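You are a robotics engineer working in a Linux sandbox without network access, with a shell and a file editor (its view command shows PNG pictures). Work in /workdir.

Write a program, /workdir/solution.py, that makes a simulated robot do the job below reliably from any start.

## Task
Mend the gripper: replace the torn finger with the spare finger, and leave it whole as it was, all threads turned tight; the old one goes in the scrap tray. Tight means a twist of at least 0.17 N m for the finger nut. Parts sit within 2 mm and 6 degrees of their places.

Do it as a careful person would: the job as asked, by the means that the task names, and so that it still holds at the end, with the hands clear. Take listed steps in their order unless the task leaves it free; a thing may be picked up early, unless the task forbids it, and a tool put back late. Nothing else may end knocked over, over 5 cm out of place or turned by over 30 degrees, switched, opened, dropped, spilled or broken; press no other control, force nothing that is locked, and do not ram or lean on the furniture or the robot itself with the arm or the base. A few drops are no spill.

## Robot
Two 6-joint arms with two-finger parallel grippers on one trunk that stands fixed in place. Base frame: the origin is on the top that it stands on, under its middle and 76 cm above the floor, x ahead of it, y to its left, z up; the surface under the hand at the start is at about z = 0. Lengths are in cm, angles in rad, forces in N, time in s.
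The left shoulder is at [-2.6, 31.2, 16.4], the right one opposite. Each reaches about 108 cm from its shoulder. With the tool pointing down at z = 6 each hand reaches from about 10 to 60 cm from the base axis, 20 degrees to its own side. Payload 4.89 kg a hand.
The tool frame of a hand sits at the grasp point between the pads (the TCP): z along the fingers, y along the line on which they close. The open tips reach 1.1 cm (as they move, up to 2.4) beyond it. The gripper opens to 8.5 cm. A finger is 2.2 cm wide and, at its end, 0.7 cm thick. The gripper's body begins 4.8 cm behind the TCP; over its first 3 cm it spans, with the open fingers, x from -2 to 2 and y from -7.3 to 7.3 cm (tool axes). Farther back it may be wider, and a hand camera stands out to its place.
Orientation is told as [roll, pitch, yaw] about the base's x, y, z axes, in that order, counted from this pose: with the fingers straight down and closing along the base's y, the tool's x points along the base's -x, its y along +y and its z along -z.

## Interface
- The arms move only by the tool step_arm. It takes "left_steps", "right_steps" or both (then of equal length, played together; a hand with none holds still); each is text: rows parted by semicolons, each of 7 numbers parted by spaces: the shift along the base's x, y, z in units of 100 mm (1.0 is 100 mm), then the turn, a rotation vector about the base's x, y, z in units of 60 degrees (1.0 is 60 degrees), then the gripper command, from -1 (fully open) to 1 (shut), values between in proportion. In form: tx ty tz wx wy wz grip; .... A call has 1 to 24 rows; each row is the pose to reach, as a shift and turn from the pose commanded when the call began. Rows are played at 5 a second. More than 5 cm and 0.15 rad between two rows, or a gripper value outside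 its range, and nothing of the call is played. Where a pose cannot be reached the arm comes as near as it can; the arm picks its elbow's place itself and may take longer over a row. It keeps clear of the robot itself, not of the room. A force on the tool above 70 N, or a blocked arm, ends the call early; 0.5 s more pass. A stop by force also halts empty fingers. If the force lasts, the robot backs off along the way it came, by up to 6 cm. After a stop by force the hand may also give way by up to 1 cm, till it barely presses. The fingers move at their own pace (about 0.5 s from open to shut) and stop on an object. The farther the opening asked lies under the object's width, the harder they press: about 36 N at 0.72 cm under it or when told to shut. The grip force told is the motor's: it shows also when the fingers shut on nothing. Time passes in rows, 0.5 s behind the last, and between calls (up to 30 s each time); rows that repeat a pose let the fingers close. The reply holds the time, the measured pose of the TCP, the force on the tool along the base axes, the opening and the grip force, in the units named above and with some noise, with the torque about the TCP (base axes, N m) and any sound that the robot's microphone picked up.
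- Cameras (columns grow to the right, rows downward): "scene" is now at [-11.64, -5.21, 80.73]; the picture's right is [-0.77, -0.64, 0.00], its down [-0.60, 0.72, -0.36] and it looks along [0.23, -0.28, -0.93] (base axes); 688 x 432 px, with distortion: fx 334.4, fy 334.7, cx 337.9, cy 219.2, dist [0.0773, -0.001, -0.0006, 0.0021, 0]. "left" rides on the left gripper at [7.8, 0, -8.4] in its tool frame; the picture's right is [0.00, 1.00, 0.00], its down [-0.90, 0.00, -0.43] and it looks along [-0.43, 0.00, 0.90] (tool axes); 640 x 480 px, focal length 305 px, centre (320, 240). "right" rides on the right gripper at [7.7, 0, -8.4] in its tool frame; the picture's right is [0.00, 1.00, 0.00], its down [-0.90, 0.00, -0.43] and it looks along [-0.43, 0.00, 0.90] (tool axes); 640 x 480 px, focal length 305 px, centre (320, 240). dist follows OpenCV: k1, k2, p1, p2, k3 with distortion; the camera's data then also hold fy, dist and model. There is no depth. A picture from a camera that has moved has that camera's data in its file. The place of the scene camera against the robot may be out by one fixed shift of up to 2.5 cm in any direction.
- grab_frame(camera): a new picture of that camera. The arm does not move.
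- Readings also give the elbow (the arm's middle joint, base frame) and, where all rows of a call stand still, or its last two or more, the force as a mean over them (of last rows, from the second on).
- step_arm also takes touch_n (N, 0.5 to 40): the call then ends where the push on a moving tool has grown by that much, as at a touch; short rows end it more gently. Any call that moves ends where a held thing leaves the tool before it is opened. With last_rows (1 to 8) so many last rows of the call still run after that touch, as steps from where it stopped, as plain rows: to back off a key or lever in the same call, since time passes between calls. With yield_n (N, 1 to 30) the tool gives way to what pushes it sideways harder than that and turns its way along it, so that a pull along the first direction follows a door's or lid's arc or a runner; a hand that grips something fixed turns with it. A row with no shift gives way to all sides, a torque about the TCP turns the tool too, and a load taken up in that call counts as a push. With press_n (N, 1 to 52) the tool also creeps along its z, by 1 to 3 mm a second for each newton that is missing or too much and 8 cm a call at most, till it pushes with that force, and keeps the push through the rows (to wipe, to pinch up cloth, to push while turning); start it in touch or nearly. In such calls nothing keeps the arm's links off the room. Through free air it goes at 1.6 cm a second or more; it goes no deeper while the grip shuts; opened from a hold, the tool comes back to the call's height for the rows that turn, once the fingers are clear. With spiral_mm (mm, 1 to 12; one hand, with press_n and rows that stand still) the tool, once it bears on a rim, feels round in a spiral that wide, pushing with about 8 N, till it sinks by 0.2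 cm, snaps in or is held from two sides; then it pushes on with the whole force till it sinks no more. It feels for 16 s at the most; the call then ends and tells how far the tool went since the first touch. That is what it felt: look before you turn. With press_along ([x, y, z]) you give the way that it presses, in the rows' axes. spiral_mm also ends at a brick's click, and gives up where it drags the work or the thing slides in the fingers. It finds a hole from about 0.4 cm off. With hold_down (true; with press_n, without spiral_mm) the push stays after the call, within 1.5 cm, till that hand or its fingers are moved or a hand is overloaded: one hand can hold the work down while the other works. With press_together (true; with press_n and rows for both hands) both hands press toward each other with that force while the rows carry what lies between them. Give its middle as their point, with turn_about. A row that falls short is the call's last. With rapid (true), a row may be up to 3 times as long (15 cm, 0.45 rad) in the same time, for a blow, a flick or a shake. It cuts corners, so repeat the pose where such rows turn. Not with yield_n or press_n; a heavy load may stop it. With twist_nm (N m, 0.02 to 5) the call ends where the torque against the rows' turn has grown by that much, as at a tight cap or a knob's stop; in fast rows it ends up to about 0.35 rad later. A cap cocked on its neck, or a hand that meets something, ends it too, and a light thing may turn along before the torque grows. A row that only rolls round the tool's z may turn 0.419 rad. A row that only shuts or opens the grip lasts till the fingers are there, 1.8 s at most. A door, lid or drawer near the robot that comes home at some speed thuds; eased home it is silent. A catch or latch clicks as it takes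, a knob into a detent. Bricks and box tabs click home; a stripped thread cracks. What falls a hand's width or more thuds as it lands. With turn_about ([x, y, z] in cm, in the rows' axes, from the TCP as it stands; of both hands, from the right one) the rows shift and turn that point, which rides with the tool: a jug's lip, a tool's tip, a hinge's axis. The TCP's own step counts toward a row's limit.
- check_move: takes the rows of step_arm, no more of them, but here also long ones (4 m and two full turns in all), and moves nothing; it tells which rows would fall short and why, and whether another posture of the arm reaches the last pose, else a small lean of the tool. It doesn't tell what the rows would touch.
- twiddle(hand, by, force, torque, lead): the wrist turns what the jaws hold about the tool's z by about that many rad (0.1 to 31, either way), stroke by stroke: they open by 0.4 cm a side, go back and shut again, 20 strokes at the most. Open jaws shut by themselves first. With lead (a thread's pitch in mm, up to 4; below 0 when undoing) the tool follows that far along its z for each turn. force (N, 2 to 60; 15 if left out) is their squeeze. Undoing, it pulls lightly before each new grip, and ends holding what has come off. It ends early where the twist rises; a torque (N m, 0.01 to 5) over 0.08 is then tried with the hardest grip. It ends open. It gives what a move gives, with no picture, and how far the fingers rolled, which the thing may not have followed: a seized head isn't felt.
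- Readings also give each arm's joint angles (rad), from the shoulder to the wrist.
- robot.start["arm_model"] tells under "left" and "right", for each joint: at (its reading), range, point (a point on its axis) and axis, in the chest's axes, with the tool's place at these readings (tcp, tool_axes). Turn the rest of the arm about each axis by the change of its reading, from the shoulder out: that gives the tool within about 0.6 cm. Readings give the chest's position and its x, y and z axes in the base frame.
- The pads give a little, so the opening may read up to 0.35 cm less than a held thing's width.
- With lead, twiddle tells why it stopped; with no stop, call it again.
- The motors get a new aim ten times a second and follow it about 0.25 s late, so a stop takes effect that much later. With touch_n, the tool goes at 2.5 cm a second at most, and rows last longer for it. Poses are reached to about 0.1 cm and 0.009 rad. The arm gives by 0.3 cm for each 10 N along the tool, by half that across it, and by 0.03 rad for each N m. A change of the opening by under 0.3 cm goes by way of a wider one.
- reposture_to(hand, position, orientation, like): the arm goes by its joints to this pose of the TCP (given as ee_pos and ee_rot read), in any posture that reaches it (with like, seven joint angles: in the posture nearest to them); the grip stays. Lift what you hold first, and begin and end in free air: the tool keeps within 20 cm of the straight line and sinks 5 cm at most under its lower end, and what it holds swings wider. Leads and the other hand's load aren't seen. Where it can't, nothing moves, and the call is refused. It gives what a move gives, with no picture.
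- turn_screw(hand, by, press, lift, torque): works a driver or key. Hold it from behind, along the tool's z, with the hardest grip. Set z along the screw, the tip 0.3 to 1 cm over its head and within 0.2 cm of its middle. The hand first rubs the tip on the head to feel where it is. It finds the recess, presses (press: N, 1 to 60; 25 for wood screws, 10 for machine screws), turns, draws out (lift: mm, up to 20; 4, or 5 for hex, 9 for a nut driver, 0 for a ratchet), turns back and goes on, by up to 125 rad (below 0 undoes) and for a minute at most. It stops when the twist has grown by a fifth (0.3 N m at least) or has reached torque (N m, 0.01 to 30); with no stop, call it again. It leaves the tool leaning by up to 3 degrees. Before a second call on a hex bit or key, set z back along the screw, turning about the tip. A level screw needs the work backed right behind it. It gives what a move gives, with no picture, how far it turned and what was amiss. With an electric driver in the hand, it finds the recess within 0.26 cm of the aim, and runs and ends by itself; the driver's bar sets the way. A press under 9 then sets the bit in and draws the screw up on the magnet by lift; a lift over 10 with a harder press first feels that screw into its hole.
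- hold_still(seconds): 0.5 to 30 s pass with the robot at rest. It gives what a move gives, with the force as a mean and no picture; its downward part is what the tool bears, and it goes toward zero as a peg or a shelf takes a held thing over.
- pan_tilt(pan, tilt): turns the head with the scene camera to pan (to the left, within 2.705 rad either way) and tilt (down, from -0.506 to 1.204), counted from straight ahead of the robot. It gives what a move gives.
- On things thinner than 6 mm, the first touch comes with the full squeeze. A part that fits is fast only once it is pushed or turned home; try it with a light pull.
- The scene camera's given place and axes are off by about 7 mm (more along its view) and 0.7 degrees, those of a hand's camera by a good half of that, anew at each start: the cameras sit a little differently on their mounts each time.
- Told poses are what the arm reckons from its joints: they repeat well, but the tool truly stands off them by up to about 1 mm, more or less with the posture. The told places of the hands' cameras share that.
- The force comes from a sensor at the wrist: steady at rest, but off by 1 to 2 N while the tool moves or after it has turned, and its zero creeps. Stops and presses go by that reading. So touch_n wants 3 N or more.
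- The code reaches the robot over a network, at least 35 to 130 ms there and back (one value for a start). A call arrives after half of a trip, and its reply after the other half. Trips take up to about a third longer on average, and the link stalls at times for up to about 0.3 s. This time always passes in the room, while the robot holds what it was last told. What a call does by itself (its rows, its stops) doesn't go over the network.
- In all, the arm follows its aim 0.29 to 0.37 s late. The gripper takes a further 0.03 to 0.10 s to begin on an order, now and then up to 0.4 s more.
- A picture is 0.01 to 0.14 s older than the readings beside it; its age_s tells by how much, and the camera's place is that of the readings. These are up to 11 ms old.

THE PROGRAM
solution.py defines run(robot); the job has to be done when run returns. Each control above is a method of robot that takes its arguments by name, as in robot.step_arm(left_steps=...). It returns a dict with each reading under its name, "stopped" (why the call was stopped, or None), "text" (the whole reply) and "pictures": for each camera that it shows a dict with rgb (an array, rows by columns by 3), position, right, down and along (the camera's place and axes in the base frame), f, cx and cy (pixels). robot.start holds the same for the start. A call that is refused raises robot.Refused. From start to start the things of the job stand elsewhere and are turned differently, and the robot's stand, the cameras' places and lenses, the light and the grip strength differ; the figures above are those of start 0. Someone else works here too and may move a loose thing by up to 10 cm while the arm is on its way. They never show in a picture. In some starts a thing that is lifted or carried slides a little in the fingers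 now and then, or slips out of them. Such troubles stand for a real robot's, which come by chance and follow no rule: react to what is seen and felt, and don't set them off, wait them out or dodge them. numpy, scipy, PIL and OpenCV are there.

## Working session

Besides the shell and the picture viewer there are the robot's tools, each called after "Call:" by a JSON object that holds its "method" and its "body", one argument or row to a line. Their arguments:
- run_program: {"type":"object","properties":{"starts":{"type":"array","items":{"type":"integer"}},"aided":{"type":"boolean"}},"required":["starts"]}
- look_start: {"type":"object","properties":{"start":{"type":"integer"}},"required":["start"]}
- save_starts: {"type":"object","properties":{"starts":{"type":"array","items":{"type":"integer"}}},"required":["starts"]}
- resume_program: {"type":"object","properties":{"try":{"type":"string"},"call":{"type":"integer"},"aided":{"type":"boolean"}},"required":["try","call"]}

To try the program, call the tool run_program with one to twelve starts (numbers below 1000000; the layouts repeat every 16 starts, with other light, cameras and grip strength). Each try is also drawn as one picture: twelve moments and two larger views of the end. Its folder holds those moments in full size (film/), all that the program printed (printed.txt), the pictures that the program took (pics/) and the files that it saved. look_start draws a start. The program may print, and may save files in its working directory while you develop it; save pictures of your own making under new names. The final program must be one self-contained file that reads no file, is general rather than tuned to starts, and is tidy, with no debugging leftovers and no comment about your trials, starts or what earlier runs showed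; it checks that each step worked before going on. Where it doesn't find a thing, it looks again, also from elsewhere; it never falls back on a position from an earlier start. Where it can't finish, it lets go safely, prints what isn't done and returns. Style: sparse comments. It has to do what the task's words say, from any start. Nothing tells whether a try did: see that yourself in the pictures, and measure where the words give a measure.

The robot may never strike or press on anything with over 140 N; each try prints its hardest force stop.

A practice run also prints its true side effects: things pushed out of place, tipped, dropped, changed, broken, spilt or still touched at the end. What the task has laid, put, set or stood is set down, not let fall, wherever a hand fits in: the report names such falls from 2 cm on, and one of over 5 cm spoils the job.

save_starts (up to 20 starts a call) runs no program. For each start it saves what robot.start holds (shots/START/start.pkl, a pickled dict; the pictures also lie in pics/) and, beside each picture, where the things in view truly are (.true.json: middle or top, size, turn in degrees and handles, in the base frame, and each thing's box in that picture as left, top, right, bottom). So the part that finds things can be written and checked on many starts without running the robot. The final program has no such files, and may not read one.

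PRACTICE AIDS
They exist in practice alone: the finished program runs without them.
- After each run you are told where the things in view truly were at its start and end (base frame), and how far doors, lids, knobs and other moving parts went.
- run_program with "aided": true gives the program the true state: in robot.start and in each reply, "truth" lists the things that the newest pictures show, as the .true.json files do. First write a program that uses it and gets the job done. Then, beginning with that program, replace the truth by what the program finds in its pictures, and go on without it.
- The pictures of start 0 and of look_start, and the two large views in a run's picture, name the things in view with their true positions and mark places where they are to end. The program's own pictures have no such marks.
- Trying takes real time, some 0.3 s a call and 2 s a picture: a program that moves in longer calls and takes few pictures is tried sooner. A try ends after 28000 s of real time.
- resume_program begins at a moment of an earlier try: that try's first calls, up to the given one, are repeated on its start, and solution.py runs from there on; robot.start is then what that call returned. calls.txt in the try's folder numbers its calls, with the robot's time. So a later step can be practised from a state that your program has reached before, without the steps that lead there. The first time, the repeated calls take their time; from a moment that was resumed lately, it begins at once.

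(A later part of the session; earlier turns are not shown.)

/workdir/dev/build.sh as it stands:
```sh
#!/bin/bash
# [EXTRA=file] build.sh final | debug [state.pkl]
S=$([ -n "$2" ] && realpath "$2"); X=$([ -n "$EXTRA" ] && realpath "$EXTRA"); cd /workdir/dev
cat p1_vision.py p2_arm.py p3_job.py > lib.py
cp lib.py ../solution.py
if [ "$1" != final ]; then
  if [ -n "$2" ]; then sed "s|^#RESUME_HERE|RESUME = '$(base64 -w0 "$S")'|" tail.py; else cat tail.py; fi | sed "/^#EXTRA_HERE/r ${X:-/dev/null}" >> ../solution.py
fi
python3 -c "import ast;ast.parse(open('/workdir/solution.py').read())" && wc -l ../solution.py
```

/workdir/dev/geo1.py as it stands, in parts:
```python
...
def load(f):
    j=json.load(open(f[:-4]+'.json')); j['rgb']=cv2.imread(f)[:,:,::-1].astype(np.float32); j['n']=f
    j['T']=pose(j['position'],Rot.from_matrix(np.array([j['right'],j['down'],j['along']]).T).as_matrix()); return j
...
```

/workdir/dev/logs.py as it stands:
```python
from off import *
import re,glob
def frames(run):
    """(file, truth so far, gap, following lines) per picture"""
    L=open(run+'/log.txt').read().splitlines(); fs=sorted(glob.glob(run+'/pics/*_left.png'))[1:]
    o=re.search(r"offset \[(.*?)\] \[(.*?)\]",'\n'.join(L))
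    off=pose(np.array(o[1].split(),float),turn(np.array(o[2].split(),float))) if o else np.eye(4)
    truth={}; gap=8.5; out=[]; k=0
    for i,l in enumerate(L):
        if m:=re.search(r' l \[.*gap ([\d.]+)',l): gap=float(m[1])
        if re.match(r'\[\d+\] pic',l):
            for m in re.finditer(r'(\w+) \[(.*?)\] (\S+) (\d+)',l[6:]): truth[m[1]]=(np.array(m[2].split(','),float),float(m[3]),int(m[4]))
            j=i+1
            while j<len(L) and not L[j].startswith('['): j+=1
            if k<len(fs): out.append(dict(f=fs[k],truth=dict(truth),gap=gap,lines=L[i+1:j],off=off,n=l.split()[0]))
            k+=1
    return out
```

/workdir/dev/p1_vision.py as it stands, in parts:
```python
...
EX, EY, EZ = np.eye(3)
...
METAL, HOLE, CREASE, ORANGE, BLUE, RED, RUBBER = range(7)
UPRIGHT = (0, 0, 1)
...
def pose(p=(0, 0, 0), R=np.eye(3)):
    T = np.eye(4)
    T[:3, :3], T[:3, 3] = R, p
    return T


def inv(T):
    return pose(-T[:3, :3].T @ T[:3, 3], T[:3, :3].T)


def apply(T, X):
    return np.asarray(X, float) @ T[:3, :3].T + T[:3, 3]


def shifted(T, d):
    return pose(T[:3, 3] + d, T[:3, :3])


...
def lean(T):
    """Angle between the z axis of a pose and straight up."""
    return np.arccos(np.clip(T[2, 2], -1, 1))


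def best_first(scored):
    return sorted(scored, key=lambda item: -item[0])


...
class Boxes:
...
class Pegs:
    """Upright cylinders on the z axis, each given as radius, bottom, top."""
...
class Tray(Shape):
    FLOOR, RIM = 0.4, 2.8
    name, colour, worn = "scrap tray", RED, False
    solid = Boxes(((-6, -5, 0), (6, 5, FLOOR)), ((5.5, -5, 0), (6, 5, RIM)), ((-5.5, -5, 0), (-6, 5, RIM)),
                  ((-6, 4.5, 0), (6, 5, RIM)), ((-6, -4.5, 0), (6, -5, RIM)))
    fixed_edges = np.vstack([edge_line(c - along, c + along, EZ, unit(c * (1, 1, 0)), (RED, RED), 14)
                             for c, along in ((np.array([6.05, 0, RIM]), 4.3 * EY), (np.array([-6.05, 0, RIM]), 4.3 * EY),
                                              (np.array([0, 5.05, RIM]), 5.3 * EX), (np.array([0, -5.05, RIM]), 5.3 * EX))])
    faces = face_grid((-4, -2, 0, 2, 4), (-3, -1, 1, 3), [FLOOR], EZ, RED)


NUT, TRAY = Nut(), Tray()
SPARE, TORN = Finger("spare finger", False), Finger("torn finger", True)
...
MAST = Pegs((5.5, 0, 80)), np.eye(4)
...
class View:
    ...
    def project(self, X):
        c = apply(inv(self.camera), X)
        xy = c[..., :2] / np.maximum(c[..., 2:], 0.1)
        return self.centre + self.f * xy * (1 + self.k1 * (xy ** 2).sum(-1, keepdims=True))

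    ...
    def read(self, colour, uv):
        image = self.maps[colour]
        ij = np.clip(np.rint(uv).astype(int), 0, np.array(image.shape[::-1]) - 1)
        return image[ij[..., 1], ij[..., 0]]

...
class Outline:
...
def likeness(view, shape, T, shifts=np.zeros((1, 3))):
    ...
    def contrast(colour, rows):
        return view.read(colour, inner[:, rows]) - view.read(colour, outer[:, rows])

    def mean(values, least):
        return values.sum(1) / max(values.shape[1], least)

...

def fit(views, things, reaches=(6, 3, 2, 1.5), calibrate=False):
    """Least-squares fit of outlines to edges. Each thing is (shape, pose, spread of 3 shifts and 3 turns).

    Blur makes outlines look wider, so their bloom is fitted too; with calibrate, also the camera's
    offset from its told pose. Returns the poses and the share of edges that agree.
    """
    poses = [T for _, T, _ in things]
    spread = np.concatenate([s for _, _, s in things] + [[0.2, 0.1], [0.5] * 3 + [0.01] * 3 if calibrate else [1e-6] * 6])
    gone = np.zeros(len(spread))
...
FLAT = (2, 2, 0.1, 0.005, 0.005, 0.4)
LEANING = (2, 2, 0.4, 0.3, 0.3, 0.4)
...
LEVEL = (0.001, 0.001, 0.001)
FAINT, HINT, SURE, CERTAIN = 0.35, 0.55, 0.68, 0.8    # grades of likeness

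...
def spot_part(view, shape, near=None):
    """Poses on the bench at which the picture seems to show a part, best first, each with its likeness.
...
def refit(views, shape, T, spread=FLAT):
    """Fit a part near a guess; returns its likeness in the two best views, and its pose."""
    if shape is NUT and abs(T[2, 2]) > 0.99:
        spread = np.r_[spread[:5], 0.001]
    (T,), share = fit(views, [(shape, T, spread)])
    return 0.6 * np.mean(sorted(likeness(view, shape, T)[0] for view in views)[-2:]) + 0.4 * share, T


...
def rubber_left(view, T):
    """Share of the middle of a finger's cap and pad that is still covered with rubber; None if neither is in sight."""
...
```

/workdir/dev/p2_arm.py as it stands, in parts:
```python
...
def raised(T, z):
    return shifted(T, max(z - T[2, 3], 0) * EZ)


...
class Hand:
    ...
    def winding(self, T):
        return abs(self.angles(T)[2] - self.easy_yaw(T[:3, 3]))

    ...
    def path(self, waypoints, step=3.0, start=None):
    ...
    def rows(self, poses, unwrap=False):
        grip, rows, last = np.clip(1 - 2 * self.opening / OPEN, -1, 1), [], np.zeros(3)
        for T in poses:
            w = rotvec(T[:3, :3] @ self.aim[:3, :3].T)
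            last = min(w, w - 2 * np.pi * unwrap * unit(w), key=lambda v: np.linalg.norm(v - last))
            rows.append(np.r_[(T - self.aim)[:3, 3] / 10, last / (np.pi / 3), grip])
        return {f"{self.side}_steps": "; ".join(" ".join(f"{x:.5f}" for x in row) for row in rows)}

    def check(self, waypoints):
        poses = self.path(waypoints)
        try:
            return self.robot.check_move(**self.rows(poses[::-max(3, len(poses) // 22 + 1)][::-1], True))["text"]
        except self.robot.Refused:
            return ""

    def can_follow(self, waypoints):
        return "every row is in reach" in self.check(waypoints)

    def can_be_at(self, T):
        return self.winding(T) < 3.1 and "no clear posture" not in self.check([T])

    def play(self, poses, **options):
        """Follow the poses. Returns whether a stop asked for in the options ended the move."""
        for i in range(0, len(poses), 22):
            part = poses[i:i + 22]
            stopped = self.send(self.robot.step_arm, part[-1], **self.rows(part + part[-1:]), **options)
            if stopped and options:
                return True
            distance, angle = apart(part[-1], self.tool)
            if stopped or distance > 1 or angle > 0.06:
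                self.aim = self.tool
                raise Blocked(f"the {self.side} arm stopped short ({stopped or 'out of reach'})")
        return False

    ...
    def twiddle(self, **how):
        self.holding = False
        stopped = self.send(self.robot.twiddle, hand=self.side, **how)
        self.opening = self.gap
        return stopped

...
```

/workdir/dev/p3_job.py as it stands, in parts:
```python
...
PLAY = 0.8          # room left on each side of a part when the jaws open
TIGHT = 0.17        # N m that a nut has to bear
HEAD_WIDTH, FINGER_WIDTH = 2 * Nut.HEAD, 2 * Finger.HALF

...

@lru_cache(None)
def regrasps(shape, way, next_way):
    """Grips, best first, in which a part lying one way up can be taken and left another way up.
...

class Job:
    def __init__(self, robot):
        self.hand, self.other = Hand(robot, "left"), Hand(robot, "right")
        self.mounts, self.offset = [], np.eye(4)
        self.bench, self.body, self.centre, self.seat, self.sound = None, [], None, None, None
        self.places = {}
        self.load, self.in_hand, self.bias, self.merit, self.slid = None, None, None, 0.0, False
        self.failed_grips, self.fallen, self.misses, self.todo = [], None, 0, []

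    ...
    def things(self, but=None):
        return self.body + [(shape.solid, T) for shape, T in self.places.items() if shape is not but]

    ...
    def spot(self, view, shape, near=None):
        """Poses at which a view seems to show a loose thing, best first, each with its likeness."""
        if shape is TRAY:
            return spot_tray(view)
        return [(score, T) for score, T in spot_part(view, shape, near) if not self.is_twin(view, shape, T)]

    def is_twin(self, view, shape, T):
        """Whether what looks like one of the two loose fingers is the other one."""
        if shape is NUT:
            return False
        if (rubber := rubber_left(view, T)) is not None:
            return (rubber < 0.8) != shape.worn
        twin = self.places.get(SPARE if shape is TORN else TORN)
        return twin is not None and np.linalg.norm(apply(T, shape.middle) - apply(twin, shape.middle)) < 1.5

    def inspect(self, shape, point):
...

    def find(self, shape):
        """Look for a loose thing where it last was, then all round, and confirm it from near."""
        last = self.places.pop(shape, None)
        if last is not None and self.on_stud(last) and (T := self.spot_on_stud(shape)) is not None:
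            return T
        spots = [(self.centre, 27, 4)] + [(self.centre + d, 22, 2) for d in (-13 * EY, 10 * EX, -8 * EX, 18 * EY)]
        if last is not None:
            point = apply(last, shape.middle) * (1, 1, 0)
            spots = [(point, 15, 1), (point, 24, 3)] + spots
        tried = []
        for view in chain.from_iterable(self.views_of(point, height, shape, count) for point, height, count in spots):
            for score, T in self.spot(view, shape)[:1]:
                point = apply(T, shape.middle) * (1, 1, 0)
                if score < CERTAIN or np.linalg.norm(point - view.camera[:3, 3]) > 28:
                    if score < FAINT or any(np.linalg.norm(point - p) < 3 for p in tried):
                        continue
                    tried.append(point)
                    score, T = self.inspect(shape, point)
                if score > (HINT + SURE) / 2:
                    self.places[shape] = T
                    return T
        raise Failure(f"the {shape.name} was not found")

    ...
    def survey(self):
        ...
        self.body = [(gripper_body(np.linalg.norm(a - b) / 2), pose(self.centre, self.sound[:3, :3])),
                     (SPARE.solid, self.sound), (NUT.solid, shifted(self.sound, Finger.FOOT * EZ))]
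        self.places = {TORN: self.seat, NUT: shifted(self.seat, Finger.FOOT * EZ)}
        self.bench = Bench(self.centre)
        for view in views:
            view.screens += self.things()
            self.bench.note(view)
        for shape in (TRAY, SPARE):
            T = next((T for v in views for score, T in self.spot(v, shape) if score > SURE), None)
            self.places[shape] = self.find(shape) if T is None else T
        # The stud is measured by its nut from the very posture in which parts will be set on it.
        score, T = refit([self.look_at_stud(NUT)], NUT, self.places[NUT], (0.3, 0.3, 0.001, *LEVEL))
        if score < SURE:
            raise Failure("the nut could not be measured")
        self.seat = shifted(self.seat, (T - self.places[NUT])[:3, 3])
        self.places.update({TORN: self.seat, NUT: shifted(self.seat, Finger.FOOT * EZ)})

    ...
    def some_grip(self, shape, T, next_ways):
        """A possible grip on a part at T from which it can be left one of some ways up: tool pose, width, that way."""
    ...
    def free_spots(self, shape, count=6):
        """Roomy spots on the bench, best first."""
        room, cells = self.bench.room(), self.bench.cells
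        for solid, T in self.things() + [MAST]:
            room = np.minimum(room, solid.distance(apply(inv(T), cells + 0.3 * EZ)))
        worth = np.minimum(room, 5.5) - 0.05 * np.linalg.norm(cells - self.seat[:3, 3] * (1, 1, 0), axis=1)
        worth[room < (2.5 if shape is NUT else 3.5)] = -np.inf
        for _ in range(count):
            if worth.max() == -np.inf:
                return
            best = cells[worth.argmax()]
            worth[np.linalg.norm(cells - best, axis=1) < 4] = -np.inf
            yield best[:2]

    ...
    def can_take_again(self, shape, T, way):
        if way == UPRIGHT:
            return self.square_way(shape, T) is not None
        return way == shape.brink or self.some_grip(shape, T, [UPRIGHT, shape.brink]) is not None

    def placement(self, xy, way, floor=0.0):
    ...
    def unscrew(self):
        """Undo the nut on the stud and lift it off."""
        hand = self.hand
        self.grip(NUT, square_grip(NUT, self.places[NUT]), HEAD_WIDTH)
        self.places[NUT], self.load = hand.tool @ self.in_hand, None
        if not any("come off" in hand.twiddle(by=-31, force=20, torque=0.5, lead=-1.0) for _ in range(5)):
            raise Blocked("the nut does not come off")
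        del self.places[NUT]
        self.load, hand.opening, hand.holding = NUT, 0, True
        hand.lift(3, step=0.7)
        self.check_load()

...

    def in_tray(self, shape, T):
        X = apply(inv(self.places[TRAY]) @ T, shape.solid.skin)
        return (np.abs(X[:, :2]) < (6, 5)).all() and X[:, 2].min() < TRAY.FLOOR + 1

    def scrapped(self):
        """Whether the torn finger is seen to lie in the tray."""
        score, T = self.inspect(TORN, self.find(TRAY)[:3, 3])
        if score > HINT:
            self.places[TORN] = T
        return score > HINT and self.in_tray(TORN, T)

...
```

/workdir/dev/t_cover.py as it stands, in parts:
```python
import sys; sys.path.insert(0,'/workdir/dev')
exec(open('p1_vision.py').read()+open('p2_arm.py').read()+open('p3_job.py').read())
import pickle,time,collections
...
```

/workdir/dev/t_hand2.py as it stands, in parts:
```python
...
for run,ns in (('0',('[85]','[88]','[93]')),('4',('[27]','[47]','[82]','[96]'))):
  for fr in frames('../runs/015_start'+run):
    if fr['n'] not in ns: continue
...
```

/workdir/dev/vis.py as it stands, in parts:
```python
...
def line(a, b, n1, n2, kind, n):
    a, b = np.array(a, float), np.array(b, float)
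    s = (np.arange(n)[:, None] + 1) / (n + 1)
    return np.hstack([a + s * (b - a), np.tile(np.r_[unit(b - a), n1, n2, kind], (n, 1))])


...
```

View /workdir/pics/a.png

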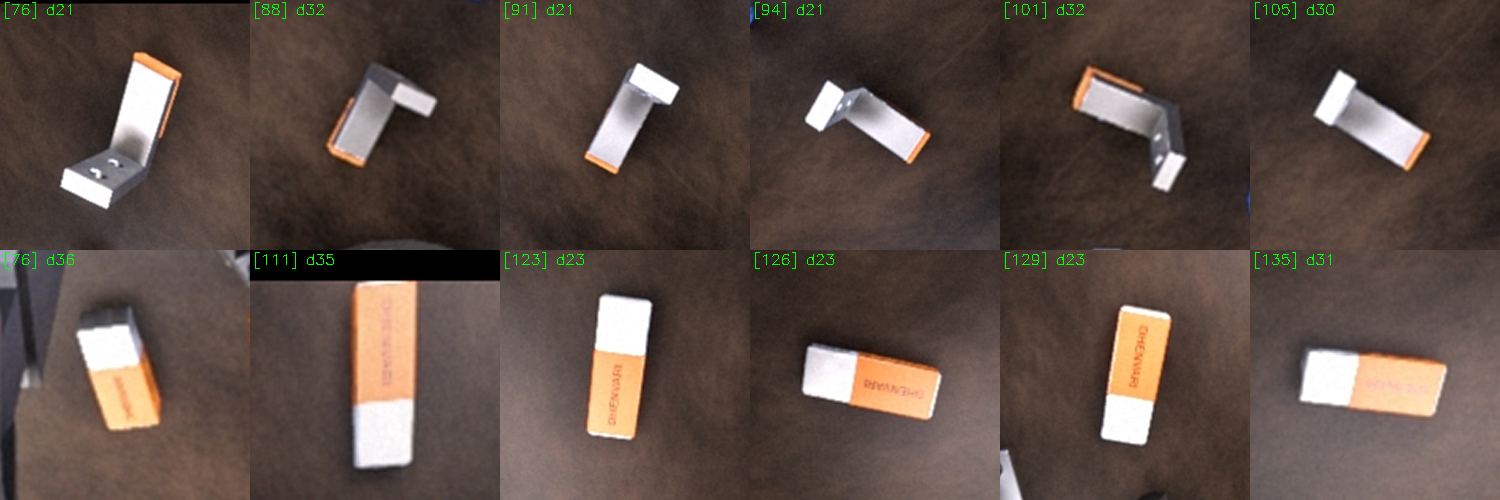

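```bash
cd /workdir/dev && python3 - <<'E'
def rep(a,b):
    global s
    assert s.count(a)==1,(a,s.count(a))
    s=s.replace(a,b)
s=open('p1_vision.py').read()
a=s.index("    def mean(values, least):"); b=s.index("def fit(views")
s=s[:a]+'''    fill = view.read(shape.colour, view.project(apply(T, F[:, :3]) + shifts[:, None]))
    rim = contrast(shape.colour, line.colour == shape.colour)
    if shape.colour == ORANGE:
        steel = np.clip(contrast(METAL, line.bright) / 0.35, -1, 1) - view.read(ORANGE, (uv - 3 * line.normal)[:, line.bright])
        cues = zip((fill, rim, steel), (4, 12, 24), (0.1, 0.15, 0.75) if shape.worn else (0.25, 0.25, 0.5))
    else:
        cues = zip((fill, rim), (4, 24), (0.3, 0.7))
    # A cue counts in full only with enough samples in sight.
    score, weight = 0, 0
    for values, enough, worth in cues:
        score += worth * values.sum(1) / max(values.shape[1], enough)
        weight += worth * min(values.shape[1] / enough, 1)
    return score / max(weight, 0.75 if shape is SPARE else 1)


'''+s[b:]
open('p1_vision.py','w').write(s)
E
cat > t_joint.py <<'E'
from logs import *
import os
exec(open('p3_job.py').read().split('class Job')[0].split('# ---- job')[-1].replace('@lru_cache(None)',''))
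def groups(run):
    F=frames(run); out=[]
    for i,fr in enumerate(F):
        for l in fr['lines']:
            if l.startswith('   inspect') and sum('spot_part' in x for x in fr['lines'])>1: out.append((F[i-2:i+1],l))
    return out
def judge(frs,shape,label):
    views=[load(f['f'],round(f['gap'],1),f['off']) for f in frs]
    point=np.mean([v.tool[:3,3]+3.5*v.tool[:3,0] for v in views],0)*(1,1,0)
    near=lambda found:[(s,T) for s,T in found if np.linalg.norm((apply(T,shape.middle)-point)[:2])<8][:4]
    single=[near(spot_part(v,shape)) for v in views]
    H=[(T,FLAT) for f in single for _,T in f]+[(T,LEANING) for v in views for _,T in near(spot_part(v,shape,point))]
    R=[]
    for T,sp in H:
        s,T=refit(views,shape,T,sp)
        for v in views: v.trust_steel=True
        (T2,),sh=fit(views,[(shape,T,sp)],(2,1.5))
        for v in views: v.trust_steel=False
        R.append((s-.04*(sp is LEANING),sh,T,sp is LEANING))
    t=frs[-1]['truth'].get(shape.name.split()[0])
    print(label,frs[-1]['n'],'at',point[:2].round(),'true',t[0],t[2],'single',[f"{f[0][0]:.2f}" for f in single if f],end=' ')
    for key in (lambda r:r[0],lambda r:r[0]+r[1]):
        if R:
            s,sh,T,l=max(R,key=key); print(f"| {s:.2f} {sh:.2f} {'L' if l else 'F'} {apply(T,shape.middle).round(1)} {np.degrees(lean(T)):.0f}",end=' ')
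    print(flush=True)
if __name__=='__main__':
  if sys.argv[1]=='a':
    seen=[]
    for frs,l in groups('../runs/023_start201'):
        p=load(frs[-1]['f']).tool[:2,3]
        if any(np.linalg.norm(p-q)<2 for q in seen): continue
        seen.append(p); judge(frs,SPARE,'201')
  else:
    for run,shape,ns in (('022_start205',SPARE,('[84]','[90]','[93]')),('022_start207',TORN,('[62]','[65]','[68]'))):
        judge([f for f in frames('../runs/'+run) if f['n'] in ns],shape,run)
    for run in ('205','206','207','202'):
        for frs,l in groups('../runs/023_start'+run):
            m=re.search(r': (\w+)',l); shape={'spare':SPARE,'torn':TORN,'nut':NUT}.get(m[1])
            if shape: judge(frs,shape,run)
E
export OMP_NUM_THREADS=1; (timeout 560 python3 t_joint.py a > /tmp/a0.txt 2>&1 & timeout 560 python3 t_joint.py b > /tmp/a1.txt 2>&1; wait); cat /tmp/a0.txt /tmp/a1.txt
```

```text
201 [85] at [ 45. -23.] true [ 12.4 -27.5   3. ] 81 single ['0.43', '0.45'] | 0.30 0.31 F [ 44.2 -23.3   0.8] 90 | 0.30 0.31 F [ 44.2 -23.3   0.8] 90 
201 [98] at [ 12. -27.] true [ 12.4 -27.5   3. ] 81 single ['0.70', '0.69', '0.68'] | 0.69 0.75 F [ 12.3 -27.5   3.1] 81 | 0.68 0.75 F [ 12.3 -27.5   3.1] 81 
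201 [129] at [25. -1.] true [ 12.4 -27.5   3. ] 81 single ['0.41', '0.36', '0.48'] | 0.50 0.44 L [25.5 -1.1  2.8] 87 | 0.50 0.44 L [25.5 -1.1  2.8] 87 
201 [160] at [ 26. -14.] true [ 12.4 -27.5   3. ] 81 single ['0.55', '0.49', '0.49'] | 0.43 0.36 F [ 26.  -14.2   2.8] 81 | 0.43 0.36 F [ 26.  -14.2   2.8] 81 
201 [174] at [ 12. -27.] true [ 12.4 -27.5   3. ] 81 single ['0.67', '0.76', '0.73'] | 0.72 0.71 F [ 12.3 -27.5   3. ] 81 | 0.72 0.71 F [ 12.3 -27.5   3. ] 81 
201 [194] at [12. -5.] true [ 12.4 -27.5   3. ] 81 single ['0.46', '0.47', '0.41'] | 0.43 0.31 L [ 11.7 -10.5   3.7] 32 | 0.43 0.31 L [ 11.7 -10.5   3.7] 32 
201 [224] at [10. 12.] true [ 12.4 -27.5   3. ] 81 single ['0.81', '0.68', '0.67'] | 0.71 0.62 F [11.5  8.9  1.2] 90 | 0.71 0.67 L [11.7  8.9  1. ] 100 
201 [277] at [ 26. -29.] true [ 12.4 -27.5   3. ] 81 single [] 
201 [299] at [23.  1.] true [ 12.4 -27.5   3. ] 81 single ['0.46', '0.47', '0.36'] | 0.47 0.33 L [25.1 -2.1  2.7] 104 | 0.45 0.37 L [25.3 -1.2  3.2] 83 
022_start205 [93] at [  9. -15.] true [  8.2 -14.5   3.5] 55 single ['0.45', '0.51', '0.55'] | 0.75 0.72 L [  8.2 -14.5   3.5] 54 | 0.74 0.73 L [  8.1 -14.5   3.4] 54 
022_start207 [68] at [13.  8.] true [13.1 13.4  0.9] 135 single ['0.77', '0.60', '0.78'] | 0.83 0.78 L [13.2 13.4  0.9] 134 | 0.83 0.78 L [13.2 13.4  0.9] 134 
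```

```bash
cd /workdir/dev && python3 - <<'E'
def rep(a,b):
    global s
    assert s.count(a)==1,(a,s.count(a))
    s=s.replace(a,b)
s=open('p1_vision.py').read()
rep("FAINT, HINT, SURE, CERTAIN = 0.35,","FAINT, HINT, SURE, CERTAIN = 0.4,")
rep("solid = Boxes(((-6, -5, 0), (6, 5, FLOOR)),","solid = Boxes(((-6, -5, 0), (6, 5, FLOOR - 0.3)),")
open('p1_vision.py','w').write(s)
s=open('p2_arm.py').read()
a=s.index("    def check(self, waypoints):"); b=s.index("    def play(")
s=s[:a]+'''    def can_follow(self, waypoints):
        poses = self.path(waypoints)
        try:
            reply = self.robot.check_move(**self.rows(poses[::-max(3, len(poses) // 22 + 1)][::-1], True))
        except self.robot.Refused:
            return False
        return "every row is in reach" in reply["text"]

    def can_be_at(self, T):
        """Whether the arm reaches a pose in its present posture, directly or round by the front."""
        front = pose((25, T[1, 3], 25), T[:3, :3])
        return self.winding(T) < 3.1 and (self.can_follow([T]) or self.can_follow([front, raised(T, 15), T]))

'''+s[b:]
open('p2_arm.py','w').write(s)
s=open('p3_job.py').read()
rep("""        return [(score, T) for score, T in spot_part(view, shape, near) if not self.is_twin(view, shape, T)]
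""","""        found = [(score, T) for score, T in spot_part(view, shape, near) if not self.is_twin(view, shape, T)]
        for k, (score, T) in enumerate(found):
            if near is None and score > HINT and self.in_tray(shape, T):
                found[k] = refit([view], shape, shifted(T, (TRAY.FLOOR - apply(T, shape.solid.skin)[:, 2].min()) * EZ))
        return best_first(found)
""")
rep('''        if (rubber := rubber_left(view, T)) is not None:
            return (rubber < 0.8) != shape.worn
        twin = self.places.get(SPARE if shape is TORN else TORN)
        return twin is not None and np.linalg.norm(apply(T, shape.middle) - apply(twin, shape.middle)) < 1.5
''','''        rubber, twin = rubber_left(view, T), self.places.get(SPARE if shape is TORN else TORN)
        return (rubber is not None and (rubber < 0.8) != shape.worn
                or twin is not None and np.linalg.norm(apply(T, shape.middle) - apply(twin, shape.middle)) < 1.5)
''')
rep("""            for score, T in self.spot(view, shape)[:1]:
""","""            for score, T in self.spot(view, shape)[:3]:
""")
rep("""                    if score < FAINT or any(np.linalg.norm(point - p) < 3 for p in tried):
""","""                    # Outside the work area something tall may stand, so the hand goes there only on good grounds.
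                    enough = FAINT if np.linalg.norm(point - self.centre) < WORK_AREA else SURE
                    if score < enough or any(np.linalg.norm(point - p) < 3 for p in tried):
""")
rep("TIGHT = 0.17 ","WORK_AREA = 20      # radius round the gripper under repair\nTIGHT = 0.17 ")
rep("for score, T in self.spot(v, shape) if score > SURE), None)","for score, T in self.spot(v, shape) if score > CERTAIN), None)")
rep("""        return way == shape.brink or self.some_grip(shape, T, [UPRIGHT, shape.brink]) is not None
""","""        next_way = UPRIGHT if regrasps(shape, way, UPRIGHT) else shape.brink
        return way == shape.brink or self.some_grip(shape, T, [next_way]) is not None
""")
rep("""        for solid, T in self.things() + [MAST]:
            room = np.minimum(""","""        for solid, T in self.things() + [MAST, (ARM_FOOT, pose(self.other.base))]:
            room = np.minimum(""")
rep("HEAD_WIDTH, FINGER_WIDTH =","ARM_FOOT = Pegs((11, 0, 20))\nHEAD_WIDTH, FINGER_WIDTH =")
a=s.index("    def in_tray("); b=s.index("    def scrapped(")
s=s[:a]+s[b:]
rep("    def find(self, shape):",'''    def in_tray(self, shape, T):
        if TRAY not in self.places:
            return False
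        X = apply(inv(self.places[TRAY]) @ T, shape.solid.skin)
        return (np.abs(X[:, :2]) < (6, 5)).all() and X[:, 2].min() < TRAY.FLOOR + 1

    def find(self, shape):''')
rep("""hand.twiddle(by=-31, force=20, torque=0.5, lead=-1.0) for _ in range(5)):""","""hand.twiddle(by=-31, force=force, torque=0.5, lead=-1.0) for force in (20, 20, 40, 60, 60)):""")
open('p3_job.py','w').write(s)
E
cd .. && EXTRA=dev/extra_drop.py dev/build.sh debug; grep -h "spot_tray" runs/02[03]*/log.txt | awk '{print $5}' | sort | uniq -c | tr '\n' ' '
```

```text
1719 ../solution.py
      2 0.79       1 0.81       2 0.85       1 0.88       2 0.89       1 0.90       7 0.91       4 0.92       5 0.93       8 0.94       3 0.95       7 0.96       1 0.97       1 0.98       1 0.99 
```

Call:
{"method": "run_program", "body": {
  "starts": [201,205,208,209,210,211,212,213],
  "aided": true
}}

```text
start 201: the program ran to its end; ended at 1227 s after 449 calls; force stops 0; side effects: gr torn was dropped, not set down; picture: runs/024_start201/film.png
truly, at the start (base frame, cm): gripper finger middle [14.0, -6.9, 9.0], turned 90.0 degrees; spare finger middle [10.6, -23.4, 2.4], turned 171.0 degrees; finger nut middle [14.0, -4.9, 9.0], turned -90.0 degrees; finger nut middle [14.0, -17.1, 9.0], turned -90.0 degrees; torn finger middle [14.0, -15.1, 9.0], turned -90.0 degrees; scrap top [12.8, 7.5, 0.4], turned -90.0 degrees; flux remover bottle middle [28.0, -48.0, 11.2], turned 110.0 degrees; yellow jar lid middle [51.2, 0.6, 8.5], turned -90.0 degrees; preheater dial middle [47.3, -45.5, 2.7], turned to 0.0 degrees (shut 0.0, open 180.0); circuit board middle [39.0, -40.0, 0.7], turned -94.0 degrees; washer jar middle [51.2, 0.6, 4.8], turned -90.0 degrees; pen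 pot middle [55.0, -17.0, 4.9], turned -90.0 degrees; parts bag middle [65.6, -9.8, 5.6]; steel washer middle [51.1, 0.5, 1.5], turned -30.0 degrees; aa battery middle [45.0, -14.8, 0.7], turned 0.0 degrees; coupler pack middle [58.3, -5.4, 2.0], turned -124.0 degrees
truly, at the end (base frame, cm): gripper finger middle [14.0, -6.9, 9.0], turned 90.0 degrees; spare finger middle [14.0, -15.0, 9.0], turned -90.0 degrees; finger nut middle [14.0, -4.9, 9.0], turned -107.0 degrees; finger nut middle [14.0, -17.1, 9.0], turned 62.0 degrees; torn finger middle [12.8, 7.9, 1.1], turned 180.0 degrees; scrap top [12.8, 7.9, 0.4], turned -91.0 degrees; scrap tray middle [12.8, 7.9, 1.4], turned -91.0 degrees; eraser middle [25.0, -2.0, 0.6], turned -110.0 degrees; marker pen middle [26.0, -15.0, 0.9], turned -78.0 degrees; small screwdriver middle [36.3, 10.6, 0.7], turned -53.0 degrees; sticky note pad middle [41.0, 6.1, 0.9], turned -70.0 degrees; yellow pencil middle [46.4, 7.4, 0.4], turned -92.0 degrees; yellow jar lid middle [51.2, 0.6, 8.5], turned -90.0 degrees
truly, parts that move: preheater dial turns from 0 (shut) to 180 (open) degrees: 0 at the start, 0 to 0 on the way, 0 at the end; charger minus contact slides from 0 (shut) to 2 (open) mm: -0 at the start, -0 to -0 on the way, -0 at the end
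4 drops 449 calls
## found 101 torn finger [10.   2.7  1.1] 139
!! nudge: Failure the torn finger lies out of reach
## found 161 torn finger [9.9 2.7 1.1] 139
## found 198 torn finger [9.5 2.6 0.9] 143
!! set_down: Blocked the left arm stopped short (out of reach)

start 205: the program ran to its end; ended at 1601 s after 6940 calls; force stops 0; side effects: marker was pushed out of place; gr torn was dropped, not set down; picture: runs/024_start205/film.png
truly, at the start (base frame, cm): gripper finger middle [14.0, -6.9, 9.0], turned 90.0 degrees; spare finger middle [5.6, -9.0, 2.4], turned 153.0 degrees; finger nut middle [14.0, -4.9, 9.0], turned -90.0 degrees; finger nut middle [14.0, -17.1, 9.0], turned -90.0 degrees; torn finger middle [14.0, -15.1, 9.0], turned -90.0 degrees; scrap top [13.9, 3.2, 0.4], turned -96.0 degrees; yellow jar lid middle [51.2, 0.6, 8.5], turned -90.0 degrees; flux remover bottle middle [28.0, -48.0, 11.2], turned 110.0 degrees; washer jar middle [51.2, 0.6, 4.8], turned -90.0 degrees; preheater dial middle [47.3, -45.5, 2.7], turned to 0.0 degrees (shut 0.0, open 180.0); sticky note pad middle [41.0, 6.1, 0.9], turned -70.0 degrees; steel washer middle [51.1, 0.5, 1.5], turned -30.0 degrees; aa battery middle [45.0, -14.8, 0.7], turned 0.0 degrees; yellow pencil middle [46.4, 7.4, 0.4], turned -92.0 degrees; eraser middle [25.0, -2.0, 0.6], turned -110.0 degrees; driver bit middle [42.9, 10.2, 0.3], turned -88.0 degrees
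truly, at the end (base frame, cm): gripper finger middle [14.0, -6.9, 9.0], turned 90.0 degrees; spare finger middle [14.0, -15.1, 9.0], turned -90.0 degrees; finger nut middle [14.0, -4.9, 9.0], turned -90.0 degrees; finger nut middle [13.2, -34.2, 1.6], turned 176.0 degrees; torn finger middle [13.9, 3.2, 2.8], turned -90.0 degrees; scrap top [13.9, 3.2, 0.4], turned -95.0 degrees; sponge middle [27.0, -32.0, 1.6]; flux remover bottle middle [28.0, -48.0, 11.2], turned 110.0 degrees; circuit board middle [39.0, -29.0, 0.7], turned -84.0 degrees; circuit board middle [39.0, -40.0, 0.7], turned -94.0 degrees; marker pen middle [37.8, -13.6, 0.8], turned -86.0 degrees; aa battery middle [44.3, -21.2, 0.7], turned 10.0 degrees; eraser middle [25.0, -2.0, 0.6], turned -110.0 degrees; aa battery middle [44.6, -18.2, 0.7], turned 5.0 degrees; aa battery middle [45.0, -14.8, 0.7], turned 0.0 degrees; scrap tray middle [13.9, 3.2, 1.4], turned -95.0 degrees
truly, parts that move: preheater dial turns from 0 (shut) to 180 (open) degrees: 0 at the start, 0 to 0 on the way, 0 at the end
3 drops 6940 calls
!! grip: Blocked the spare finger is no longer in its place
!! nudge: Failure the nut lies out of reach
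!! nudge: Failure the nut lies out of reach
!! nudge: Failure the nut lies out of reach
Stopped: the nut lies out of reach. Not done: screw its nut on tight, tighten the other finger's nut, see that the torn

start 208: the program ran to its end; ended at 1852 s after 580 calls; force stops 0; side effects: gr finger2 on the floor; picture: runs/024_start208/film.png
truly, at the start (base frame, cm): gripper finger middle [14.0, -12.0, 9.0], turned 90.0 degrees; spare finger middle [2.6, -27.1, 2.4], turned -158.0 degrees; finger nut middle [14.0, -9.9, 9.0], turned -90.0 degrees; finger nut middle [14.0, -22.1, 9.0], turned -90.0 degrees; torn finger middle [14.0, -20.1, 9.0], turned -90.0 degrees; scrap top [12.8, 2.5, 0.4], turned -90.0 degrees; yellow jar lid middle [51.1, -4.4, 8.5], turned -90.0 degrees; washer jar middle [51.1, -4.4, 4.8], turned -90.0 degrees; flux remover bottle middle [28.0, -53.0, 11.2], turned 110.0 degrees; preheater dial middle [47.3, -50.5, 2.7], turned to 0.0 degrees (shut 0.0, open 180.0); belt pack middle [64.1, -1.7, 2.0], turned -124.0 degrees; parts carton middle [65.2, -8.4, 4.6], turned -124.0 degrees; steel washer middle [51.1, -4.5, 1.5], turned -30.0 degrees; parts bag middle [69.3, -5.8, 4.2]; coupler pack middle [58.3, -10.4, 2.0], turned -124.0 degrees; parts bag middle [65.6, -14.9, 5.6]
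truly, at the end (base frame, cm): gripper finger middle [14.0, -12.0, 9.0], turned 90.0 degrees; finger nut middle [14.0, -9.9, 9.0], turned -90.0 degrees; finger nut middle [13.2, -24.8, 1.0], turned 75.0 degrees; torn finger middle [12.8, 2.6, 2.8], turned -90.0 degrees; scrap top [12.8, 2.5, 0.4], turned -90.0 degrees; scrap tray middle [12.8, 2.5, 1.4], turned -90.0 degrees; eraser middle [25.0, -7.0, 0.6], turned -110.0 degrees; marker pen middle [26.0, -20.0, 0.9], turned -78.0 degrees; small screwdriver middle [36.3, 5.6, 0.7], turned -53.0 degrees; sticky note pad middle [41.0, 1.1, 0.9], turned -70.0 degrees; driver bit middle [42.9, 5.1, 0.3], turned -88.0 degrees; yellow jar lid middle [51.1, -4.4, 8.5], turned -90.0 degrees; washer jar middle [51.1, -4.4, 4.8], turned -90.0 degrees; steel washer middle [51.1, -4.5, 1.5], turned -30.0 degrees; aa battery middle [45.0, -19.8, 0.7], turned 0.0 degrees; aa battery middle [44.6, -23.2, 0.7], turned 5.0 degrees
truly, parts that move: preheater dial turns from 0 (shut) to 180 (open) degrees: 0 at the start, 0 to 0 on the way, 0 at the end; charger plus contact slides from 0 (shut) to 2 (open) mm: -0 at the start, -0 to -0 on the way, -0 at the end; charger minus contact slides from 0 (shut) to 2 (open) mm: -0 at the start, -0 to -0 on the way, -0 at the end
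4 drops 580 calls
!! set_down: Blocked the scrap tray is no longer in its place
!! find: Failure the spare finger was not found
!! find: Failure the spare finger was not found
!! find: Failure the spare finger was not found
Stopped: the spare finger was not found. Not done: fit the spare finger, screw its nut on tight, tighten the other finge

start 209: the program ran to its end; ended at 1563 s after 648 calls; force stops 0; side effects: none; picture: runs/024_start209/film.png
truly, at the start (base frame, cm): gripper finger middle [14.0, -6.9, 9.0], turned 90.0 degrees; spare finger middle [12.9, -27.4, 2.4], turned 162.0 degrees; finger nut middle [14.0, -4.9, 9.0], turned -90.0 degrees; finger nut middle [14.0, -17.1, 9.0], turned -90.0 degrees; torn finger middle [14.0, -15.1, 9.0], turned -90.0 degrees; scrap top [12.8, 7.5, 0.4], turned -90.0 degrees; yellow jar lid middle [51.2, 0.6, 8.5], turned -90.0 degrees; flux remover bottle middle [28.0, -48.0, 11.2], turned 110.0 degrees; washer jar middle [51.2, 0.6, 4.8], turned -90.0 degrees; preheater dial middle [47.3, -45.5, 2.7], turned to 0.0 degrees (shut 0.0, open 180.0); sticky note pad middle [41.0, 6.1, 0.9], turned -70.0 degrees; steel washer middle [51.1, 0.5, 1.5], turned -30.0 degrees; aa battery middle [45.0, -14.8, 0.7], turned 0.0 degrees; yellow pencil middle [46.4, 7.4, 0.4], turned -92.0 degrees; eraser middle [25.0, -2.0, 0.6], turned -110.0 degrees; pen pot middle [55.0, -17.0, 4.9], turned -90.0 degrees
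truly, at the end (base frame, cm): gripper finger middle [14.0, -6.9, 9.0], turned 90.0 degrees; spare finger middle [14.0, -15.1, 9.0], turned -90.0 degrees; finger nut middle [14.0, -4.9, 9.0], turned -110.0 degrees; finger nut middle [14.0, -17.1, 9.0], turned -45.0 degrees; torn finger middle [12.8, 7.4, 1.3], turned -112.0 degrees; scrap top [12.7, 7.5, 0.4], turned -90.0 degrees; scrap tray middle [12.7, 7.5, 1.4], turned -90.0 degrees; eraser middle [25.0, -2.0, 0.6], turned -110.0 degrees; marker pen middle [26.0, -15.0, 0.9], turned -78.0 degrees; small screwdriver middle [36.3, 10.6, 0.7], turned -53.0 degrees; yellow jar lid middle [51.2, 0.6, 8.5], turned -90.0 degrees; washer jar middle [51.2, 0.6, 4.8], turned -90.0 degrees; aa battery middle [45.0, -14.8, 0.7], turned 0.0 degrees; sponge middle [27.0, -32.0, 1.6]
truly, parts that move: preheater dial turns from 0 (shut) to 180 (open) degrees: 0 at the start, 0 to 0 on the way, 0 at the end; charger plus contact slides from 0 (shut) to 2 (open) mm: -0 at the start, -0 to -0 on the way, -0 at the end; charger minus contact slides from 0 (shut) to 2 (open) mm: -0 at the start, -0 to -0 on the way, -0 at the end
3 drops 648 calls
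!! set_down: Blocked the nut has turned in the jaws
!! set_down: Slipped the part slipped out of the fingers
!! find: Failure the torn finger was not found

start 210: the program ran to its end; ended at 1177 s after 643 calls; force stops 0; side effects: none; picture: runs/024_start210/film.png
truly, at the start (base frame, cm): gripper finger middle [14.0, -16.9, 9.0], turned 90.0 degrees; spare finger middle [8.3, -19.5, 2.4], turned -77.0 degrees; finger nut middle [14.0, -14.9, 9.0], turned -90.0 degrees; torn finger middle [14.0, -25.1, 9.0], turned -90.0 degrees; scrap top [12.8, -2.5, 0.4], turned -90.0 degrees; parts bag middle [65.6, -19.8, 5.6]; pen pot middle [55.0, -27.0, 4.9], turned -90.0 degrees; pulley pack middle [66.0, -20.5, 2.8], turned -123.0 degrees; charger plus contact middle [59.7, -35.0, 2.4], slid to -0.0 (shut 0.0, open 0.2); charger minus contact middle [54.7, -35.0, 2.4], slid to -0.0 (shut 0.0, open 0.2); cell charger middle [58.0, -35.0, 1.2], turned -90.0 degrees; parts carton middle [65.2, -13.4, 4.6], turned -124.0 degrees; coupler pack middle [58.3, -15.4, 2.0], turned -124.0 degrees; parts bag middle [69.3, -10.7, 4.2]; yellow jar lid middle [51.2, -9.4, 8.5], turned -90.0 degrees; bearing pack middle [71.8, -11.8, 2.0], turned -124.0 degrees
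truly, at the end (base frame, cm): gripper finger middle [14.0, -16.9, 9.0], turned 90.0 degrees; spare finger middle [14.0, -25.0, 9.0], turned -90.0 degrees; finger nut middle [14.0, -14.9, 9.0], turned -115.0 degrees; finger nut middle [14.0, -27.1, 9.0], turned 47.0 degrees; torn finger middle [12.9, -2.6, 1.3], turned -113.0 degrees; scrap top [12.8, -2.5, 0.4], turned -90.0 degrees; scrap tray middle [12.8, -2.5, 1.4], turned -90.0 degrees; eraser middle [25.0, -12.0, 0.6], turned -110.0 degrees; marker pen middle [26.0, -25.0, 0.9], turned -78.0 degrees; small screwdriver middle [36.3, 0.6, 0.7], turned -53.0 degrees; aa battery middle [45.0, -24.8, 0.7], turned 0.0 degrees; sponge middle [27.0, -42.0, 1.6]
truly, parts that move: charger plus contact slides from 0 (shut) to 2 (open) mm: -0 at the start, -0 to -0 on the way, -0 at the end; charger minus contact slides from 0 (shut) to 2 (open) mm: -0 at the start, -0 to -0 on the way, -0 at the end
5 drops 643 calls
!! set_down: Blocked the scrap tray is no longer in its place
!! set_down: Blocked the spare finger found no footing
!! set_down: Slipped the part slipped out of the fingers
!! grip: Blocked the left arm stopped short (out of reach)

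start 211: the program ran to its end; ended at 2288 s after 729 calls; force stops 0; side effects: none; picture: runs/024_start211/film.png
truly, at the start (base frame, cm): gripper finger middle [14.0, -6.9, 9.0], turned 90.0 degrees; spare finger middle [12.2, -25.5, 2.4], turned 82.0 degrees; finger nut middle [14.0, -4.9, 9.0], turned -90.0 degrees; finger nut middle [14.0, -17.1, 9.0], turned -90.0 degrees; torn finger middle [14.0, -15.1, 9.0], turned -90.0 degrees; scrap top [12.8, 7.5, 0.4], turned -90.0 degrees; flux remover bottle trigger middle [29.0, -50.9, 18.0], turned to -0.0 degrees (shut 0.0, open 20.0); yellow jar lid middle [51.2, 0.6, 8.5], turned -90.0 degrees; washer jar middle [51.2, 0.6, 4.8], turned -90.0 degrees; flux remover bottle middle [28.0, -48.0, 11.2], turned 110.0 degrees; sticky note pad middle [41.0, 6.1, 0.9], turned -70.0 degrees; steel washer middle [51.1, 0.5, 1.5], turned -30.0 degrees; yellow pencil middle [46.4, 7.4, 0.4], turned -92.0 degrees; driver bit middle [42.9, 10.2, 0.3], turned -88.0 degrees; small screwdriver middle [36.3, 10.6, 0.7], turned -53.0 degrees; eraser middle [25.0, -2.0, 0.6], turned -110.0 degrees
truly, at the end (base frame, cm): gripper finger middle [14.0, -6.9, 9.0], turned 90.0 degrees; spare finger middle [12.2, -25.5, 2.4], turned 82.0 degrees; finger nut middle [14.0, -4.9, 9.0], turned -90.0 degrees; finger nut middle [13.0, -19.0, 1.6], turned 46.0 degrees; torn finger middle [13.0, 9.1, 1.1], turned 90.0 degrees; scrap top [12.8, 9.1, 0.4], turned -91.0 degrees; scrap tray middle [12.8, 9.1, 1.4], turned -91.0 degrees; eraser middle [25.0, -2.0, 0.6], turned -110.0 degrees; yellow sticky flag middle [32.4, 18.2, 0.0], turned 138.0 degrees; small screwdriver middle [36.3, 10.6, 0.7], turned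 -53.0 degrees; marker pen middle [26.0, -15.0, 0.9], turned -78.0 degrees; sticky note pad middle [41.0, 6.1, 0.9], turned -70.0 degrees; yellow pencil middle [46.4, 7.4, 0.4], turned -92.0 degrees; yellow jar lid middle [51.2, 0.6, 8.5], turned -90.0 degrees; washer jar middle [51.2, 0.6, 4.8], turned -90.0 degrees; steel washer middle [51.1, 0.5, 1.5], turned -30.0 degrees
truly, parts that move: flux remover bottle trigger turns from 0 (shut) to 20 (open) degrees: -0 at the start, -0 to -0 on the way, -0 at the end; charger plus contact slides from 0 (shut) to 2 (open) mm: -0 at the start, -0 to -0 on the way, -0 at the end; charger minus contact slides from 0 (shut) to 2 (open) mm: -0 at the start, -0 to -0 on the way, -0 at the end; preheater dial turns from 0 (shut) to 180 (open) degrees: 0 at the start, 0 to 0 on the way, 0 at the end
4 drops 729 calls
## found 114 torn finger [12.1  3.7  1. ] 143
## found 152 torn finger [12.1  3.7  1. ] 143
## found 190 torn finger [14.5  3.6  1. ] 143
!! scrap_torn_finger: Blocked the torn finger is not in the scrap tray
!! find: Failure the torn finger was not found
!! find: Failure the torn finger was not found
!! find: Failure the torn finger was not found
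Stopped: the torn finger was not found. Not done: put the torn finger in the scrap tray, fit the spare finger, screw its

start 212: the program ran to its end; ended at 421 s after 152 calls; force stops 0; side effects: none; picture: runs/024_start212/film.png
truly, at the start (base frame, cm): gripper finger middle [14.0, -12.0, 9.0], turned 90.0 degrees; spare finger middle [18.3, -30.9, 2.4], turned -151.0 degrees; finger nut middle [14.0, -9.9, 9.0], turned -90.0 degrees; finger nut middle [14.0, -22.1, 9.0], turned -90.0 degrees; torn finger middle [14.0, -20.1, 9.0], turned -90.0 degrees; scrap top [12.8, 2.5, 0.4], turned -90.0 degrees; yellow jar lid middle [51.1, -4.4, 8.5], turned -90.0 degrees; washer jar middle [51.1, -4.4, 4.8], turned -90.0 degrees; preheater dial middle [47.3, -50.5, 2.7], turned to 0.0 degrees (shut 0.0, open 180.0); steel washer middle [51.1, -4.5, 1.5], turned -30.0 degrees; pen pot middle [55.0, -22.0, 4.9], turned -90.0 degrees; coupler pack middle [58.3, -10.4, 2.0], turned -124.0 degrees; sticky note pad middle [41.0, 1.1, 0.9], turned -70.0 degrees; parts bag middle [65.6, -14.9, 5.6]; aa battery middle [45.0, -19.8, 0.7], turned 0.0 degrees; yellow pencil middle [46.4, 2.4, 0.4], turned -92.0 degrees
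truly, at the end (base frame, cm): gripper finger middle [14.0, -12.0, 9.0], turned 90.0 degrees; spare finger middle [11.5, -34.2, 0.9], turned 163.0 degrees; finger nut middle [14.0, -9.9, 9.0], turned -90.0 degrees; finger nut middle [4.5, -25.1, 1.6], turned 66.0 degrees; torn finger middle [13.0, 2.5, 2.8], turned -90.0 degrees; marker pen middle [26.0, -20.0, 0.9], turned -78.0 degrees; sponge middle [27.1, -37.1, 1.6]; eraser middle [25.0, -7.0, 0.6], turned -110.0 degrees; circuit board middle [39.0, -34.0, 0.7], turned -84.0 degrees; flux remover bottle middle [28.0, -53.0, 11.2], turned 110.0 degrees; scrap tray middle [12.8, 2.5, 1.4], turned -90.0 degrees; circuit board middle [39.0, -45.0, 0.7], turned -94.0 degrees; sticky note pad middle [41.0, 1.1, 0.9], turned -70.0 degrees; pen pot middle [55.0, -22.0, 4.9], turned -90.0 degrees; preheater dial middle [47.3, -50.5, 2.7], turned to 0.0 degrees (shut 0.0, open 180.0); small screwdriver middle [36.3, 5.6, 0.7], turned -53.0 degrees
truly, parts that move: preheater dial turns from 0 (shut) to 180 (open) degrees: 0 at the start, 0 to 0 on the way, 0 at the end
2 drops 152 calls
!! pick_up: Blocked the spare finger lies where it cannot be gripped
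!! pick_up: Blocked the spare finger lies where it cannot be gripped
!! recover: Blocked the left arm stopped short (out of reach)
!! recover: Blocked the left arm stopped short (out of reach)
!! recover: Blocked the left arm stopped short (out of reach)
!! recover: Blocked the left arm stopped short (out of reach)
!! recover: Blocked the left arm stopped short (out of reach)
!! recover: Blocked the left arm stopped short (out of reach)
!! recover: Blocked the left arm stopped short (out of reach)
!! recover: Blocked the left arm stopped short (out of reach)
!! recover: Blocked the left arm stopped short (out of reach)
!! recover: Blocked the left arm stopped short (out of reach)
!! recover: Blocked the left arm stopped short (out of reach)
!! recover: Blocked the left arm stopped short (out of reach)
!! recover: Blocked the left arm stopped short (out of reach)
!! recover: Blocked the left arm stopped short (out of reach)
!! recover: Blocked the left arm stopped short (out of reach)
!! recover: Blocked the left arm stopped short (out of reach)
!! recover: Blocked the left arm stopped short (out of reach)
!! recover: Blocked the left arm stopped short (out of reach)
!! recover: Blocked the left arm stopped short (out of reach)
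!! recover: Blocked the left arm stopped short (out of reach)
!! recover: Blocked the left arm stopped short (out of reach)
Stopped: the left arm stopped short (out of reach). Not done: fit the spare finger, screw its nut on tight, tighten the

start 213: the program ran to its end; ended at 1573 s after 510 calls; force stops 0; side effects: none; picture: runs/024_start213/film.png
truly, at the start (base frame, cm): gripper finger middle [14.0, -7.0, 9.0], turned 90.0 degrees; spare finger middle [4.7, -13.3, 2.4], turned 27.0 degrees; finger nut middle [14.0, -4.9, 9.0], turned -90.0 degrees; finger nut middle [14.0, -17.1, 9.0], turned -90.0 degrees; torn finger middle [14.0, -15.1, 9.0], turned -90.0 degrees; scrap top [12.8, 7.5, 0.4], turned -90.0 degrees; yellow jar lid middle [51.2, 0.6, 8.5], turned -90.0 degrees; parts bag middle [65.6, -9.9, 5.6]; washer jar middle [51.2, 0.6, 4.8], turned -90.0 degrees; coupler pack middle [58.3, -5.4, 2.0], turned -124.0 degrees; pen pot middle [55.0, -17.0, 4.9], turned -90.0 degrees; parts carton middle [65.2, -3.4, 4.6], turned -124.0 degrees; parts bag middle [69.3, -0.8, 4.2]; pulley pack middle [66.0, -10.5, 2.8], turned -124.0 degrees; flux remover bottle middle [28.0, -48.0, 11.2], turned 110.0 degrees; steel washer middle [51.1, 0.5, 1.5], turned -30.0 degrees
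truly, at the end (base frame, cm): gripper finger middle [14.0, -7.0, 9.0], turned 90.0 degrees; spare finger middle [4.7, -13.3, 2.4], turned 27.0 degrees; finger nut middle [14.0, -4.9, 9.0], turned -90.0 degrees; finger nut middle [12.5, -23.9, 1.6], turned 90.0 degrees; torn finger middle [13.5, -12.6, 9.6], turned -82.0 degrees; scrap top [12.8, 7.5, 0.4], turned -90.0 degrees; scrap tray middle [12.8, 7.5, 1.4], turned -90.0 degrees; eraser middle [25.0, -2.0, 0.6], turned -110.0 degrees; yellow sticky flag middle [32.4, 18.2, 0.0], turned 138.0 degrees; small screwdriver middle [36.3, 10.6, 0.7], turned -53.0 degrees; marker pen middle [26.0, -15.0, 0.9], turned -78.0 degrees; sticky note pad middle [41.0, 6.1, 0.9], turned -70.0 degrees; yellow pencil middle [46.4, 7.4, 0.4], turned -92.0 degrees; yellow jar lid middle [51.2, 0.6, 8.5], turned -90.0 degrees; washer jar middle [51.2, 0.6, 4.8], turned -90.0 degrees; steel washer middle [51.1, 0.5, 1.5], turned -30.0 degrees
truly, parts that move: preheater dial turns from 0 (shut) to 180 (open) degrees: 0 at the start, 0 to 0 on the way, 0 at the end; charger minus contact slides from 0 (shut) to 2 (open) mm: -0 at the start, -0 to -0 on the way, -0 at the end; charger plus contact slides from 0 (shut) to 2 (open) mm: -0 at the start, -0 to -0 on the way, -0 at the end
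1 drops 510 calls
!! grip: Missed the jaws missed the torn finger
!! find: Failure the torn finger was not found
!! find: Failure the torn finger was not found
!! find: Failure the torn finger was not found
Stopped: the torn finger was not found. Not done: put the torn finger in the scrap tray, fit the spare finger, screw its
```

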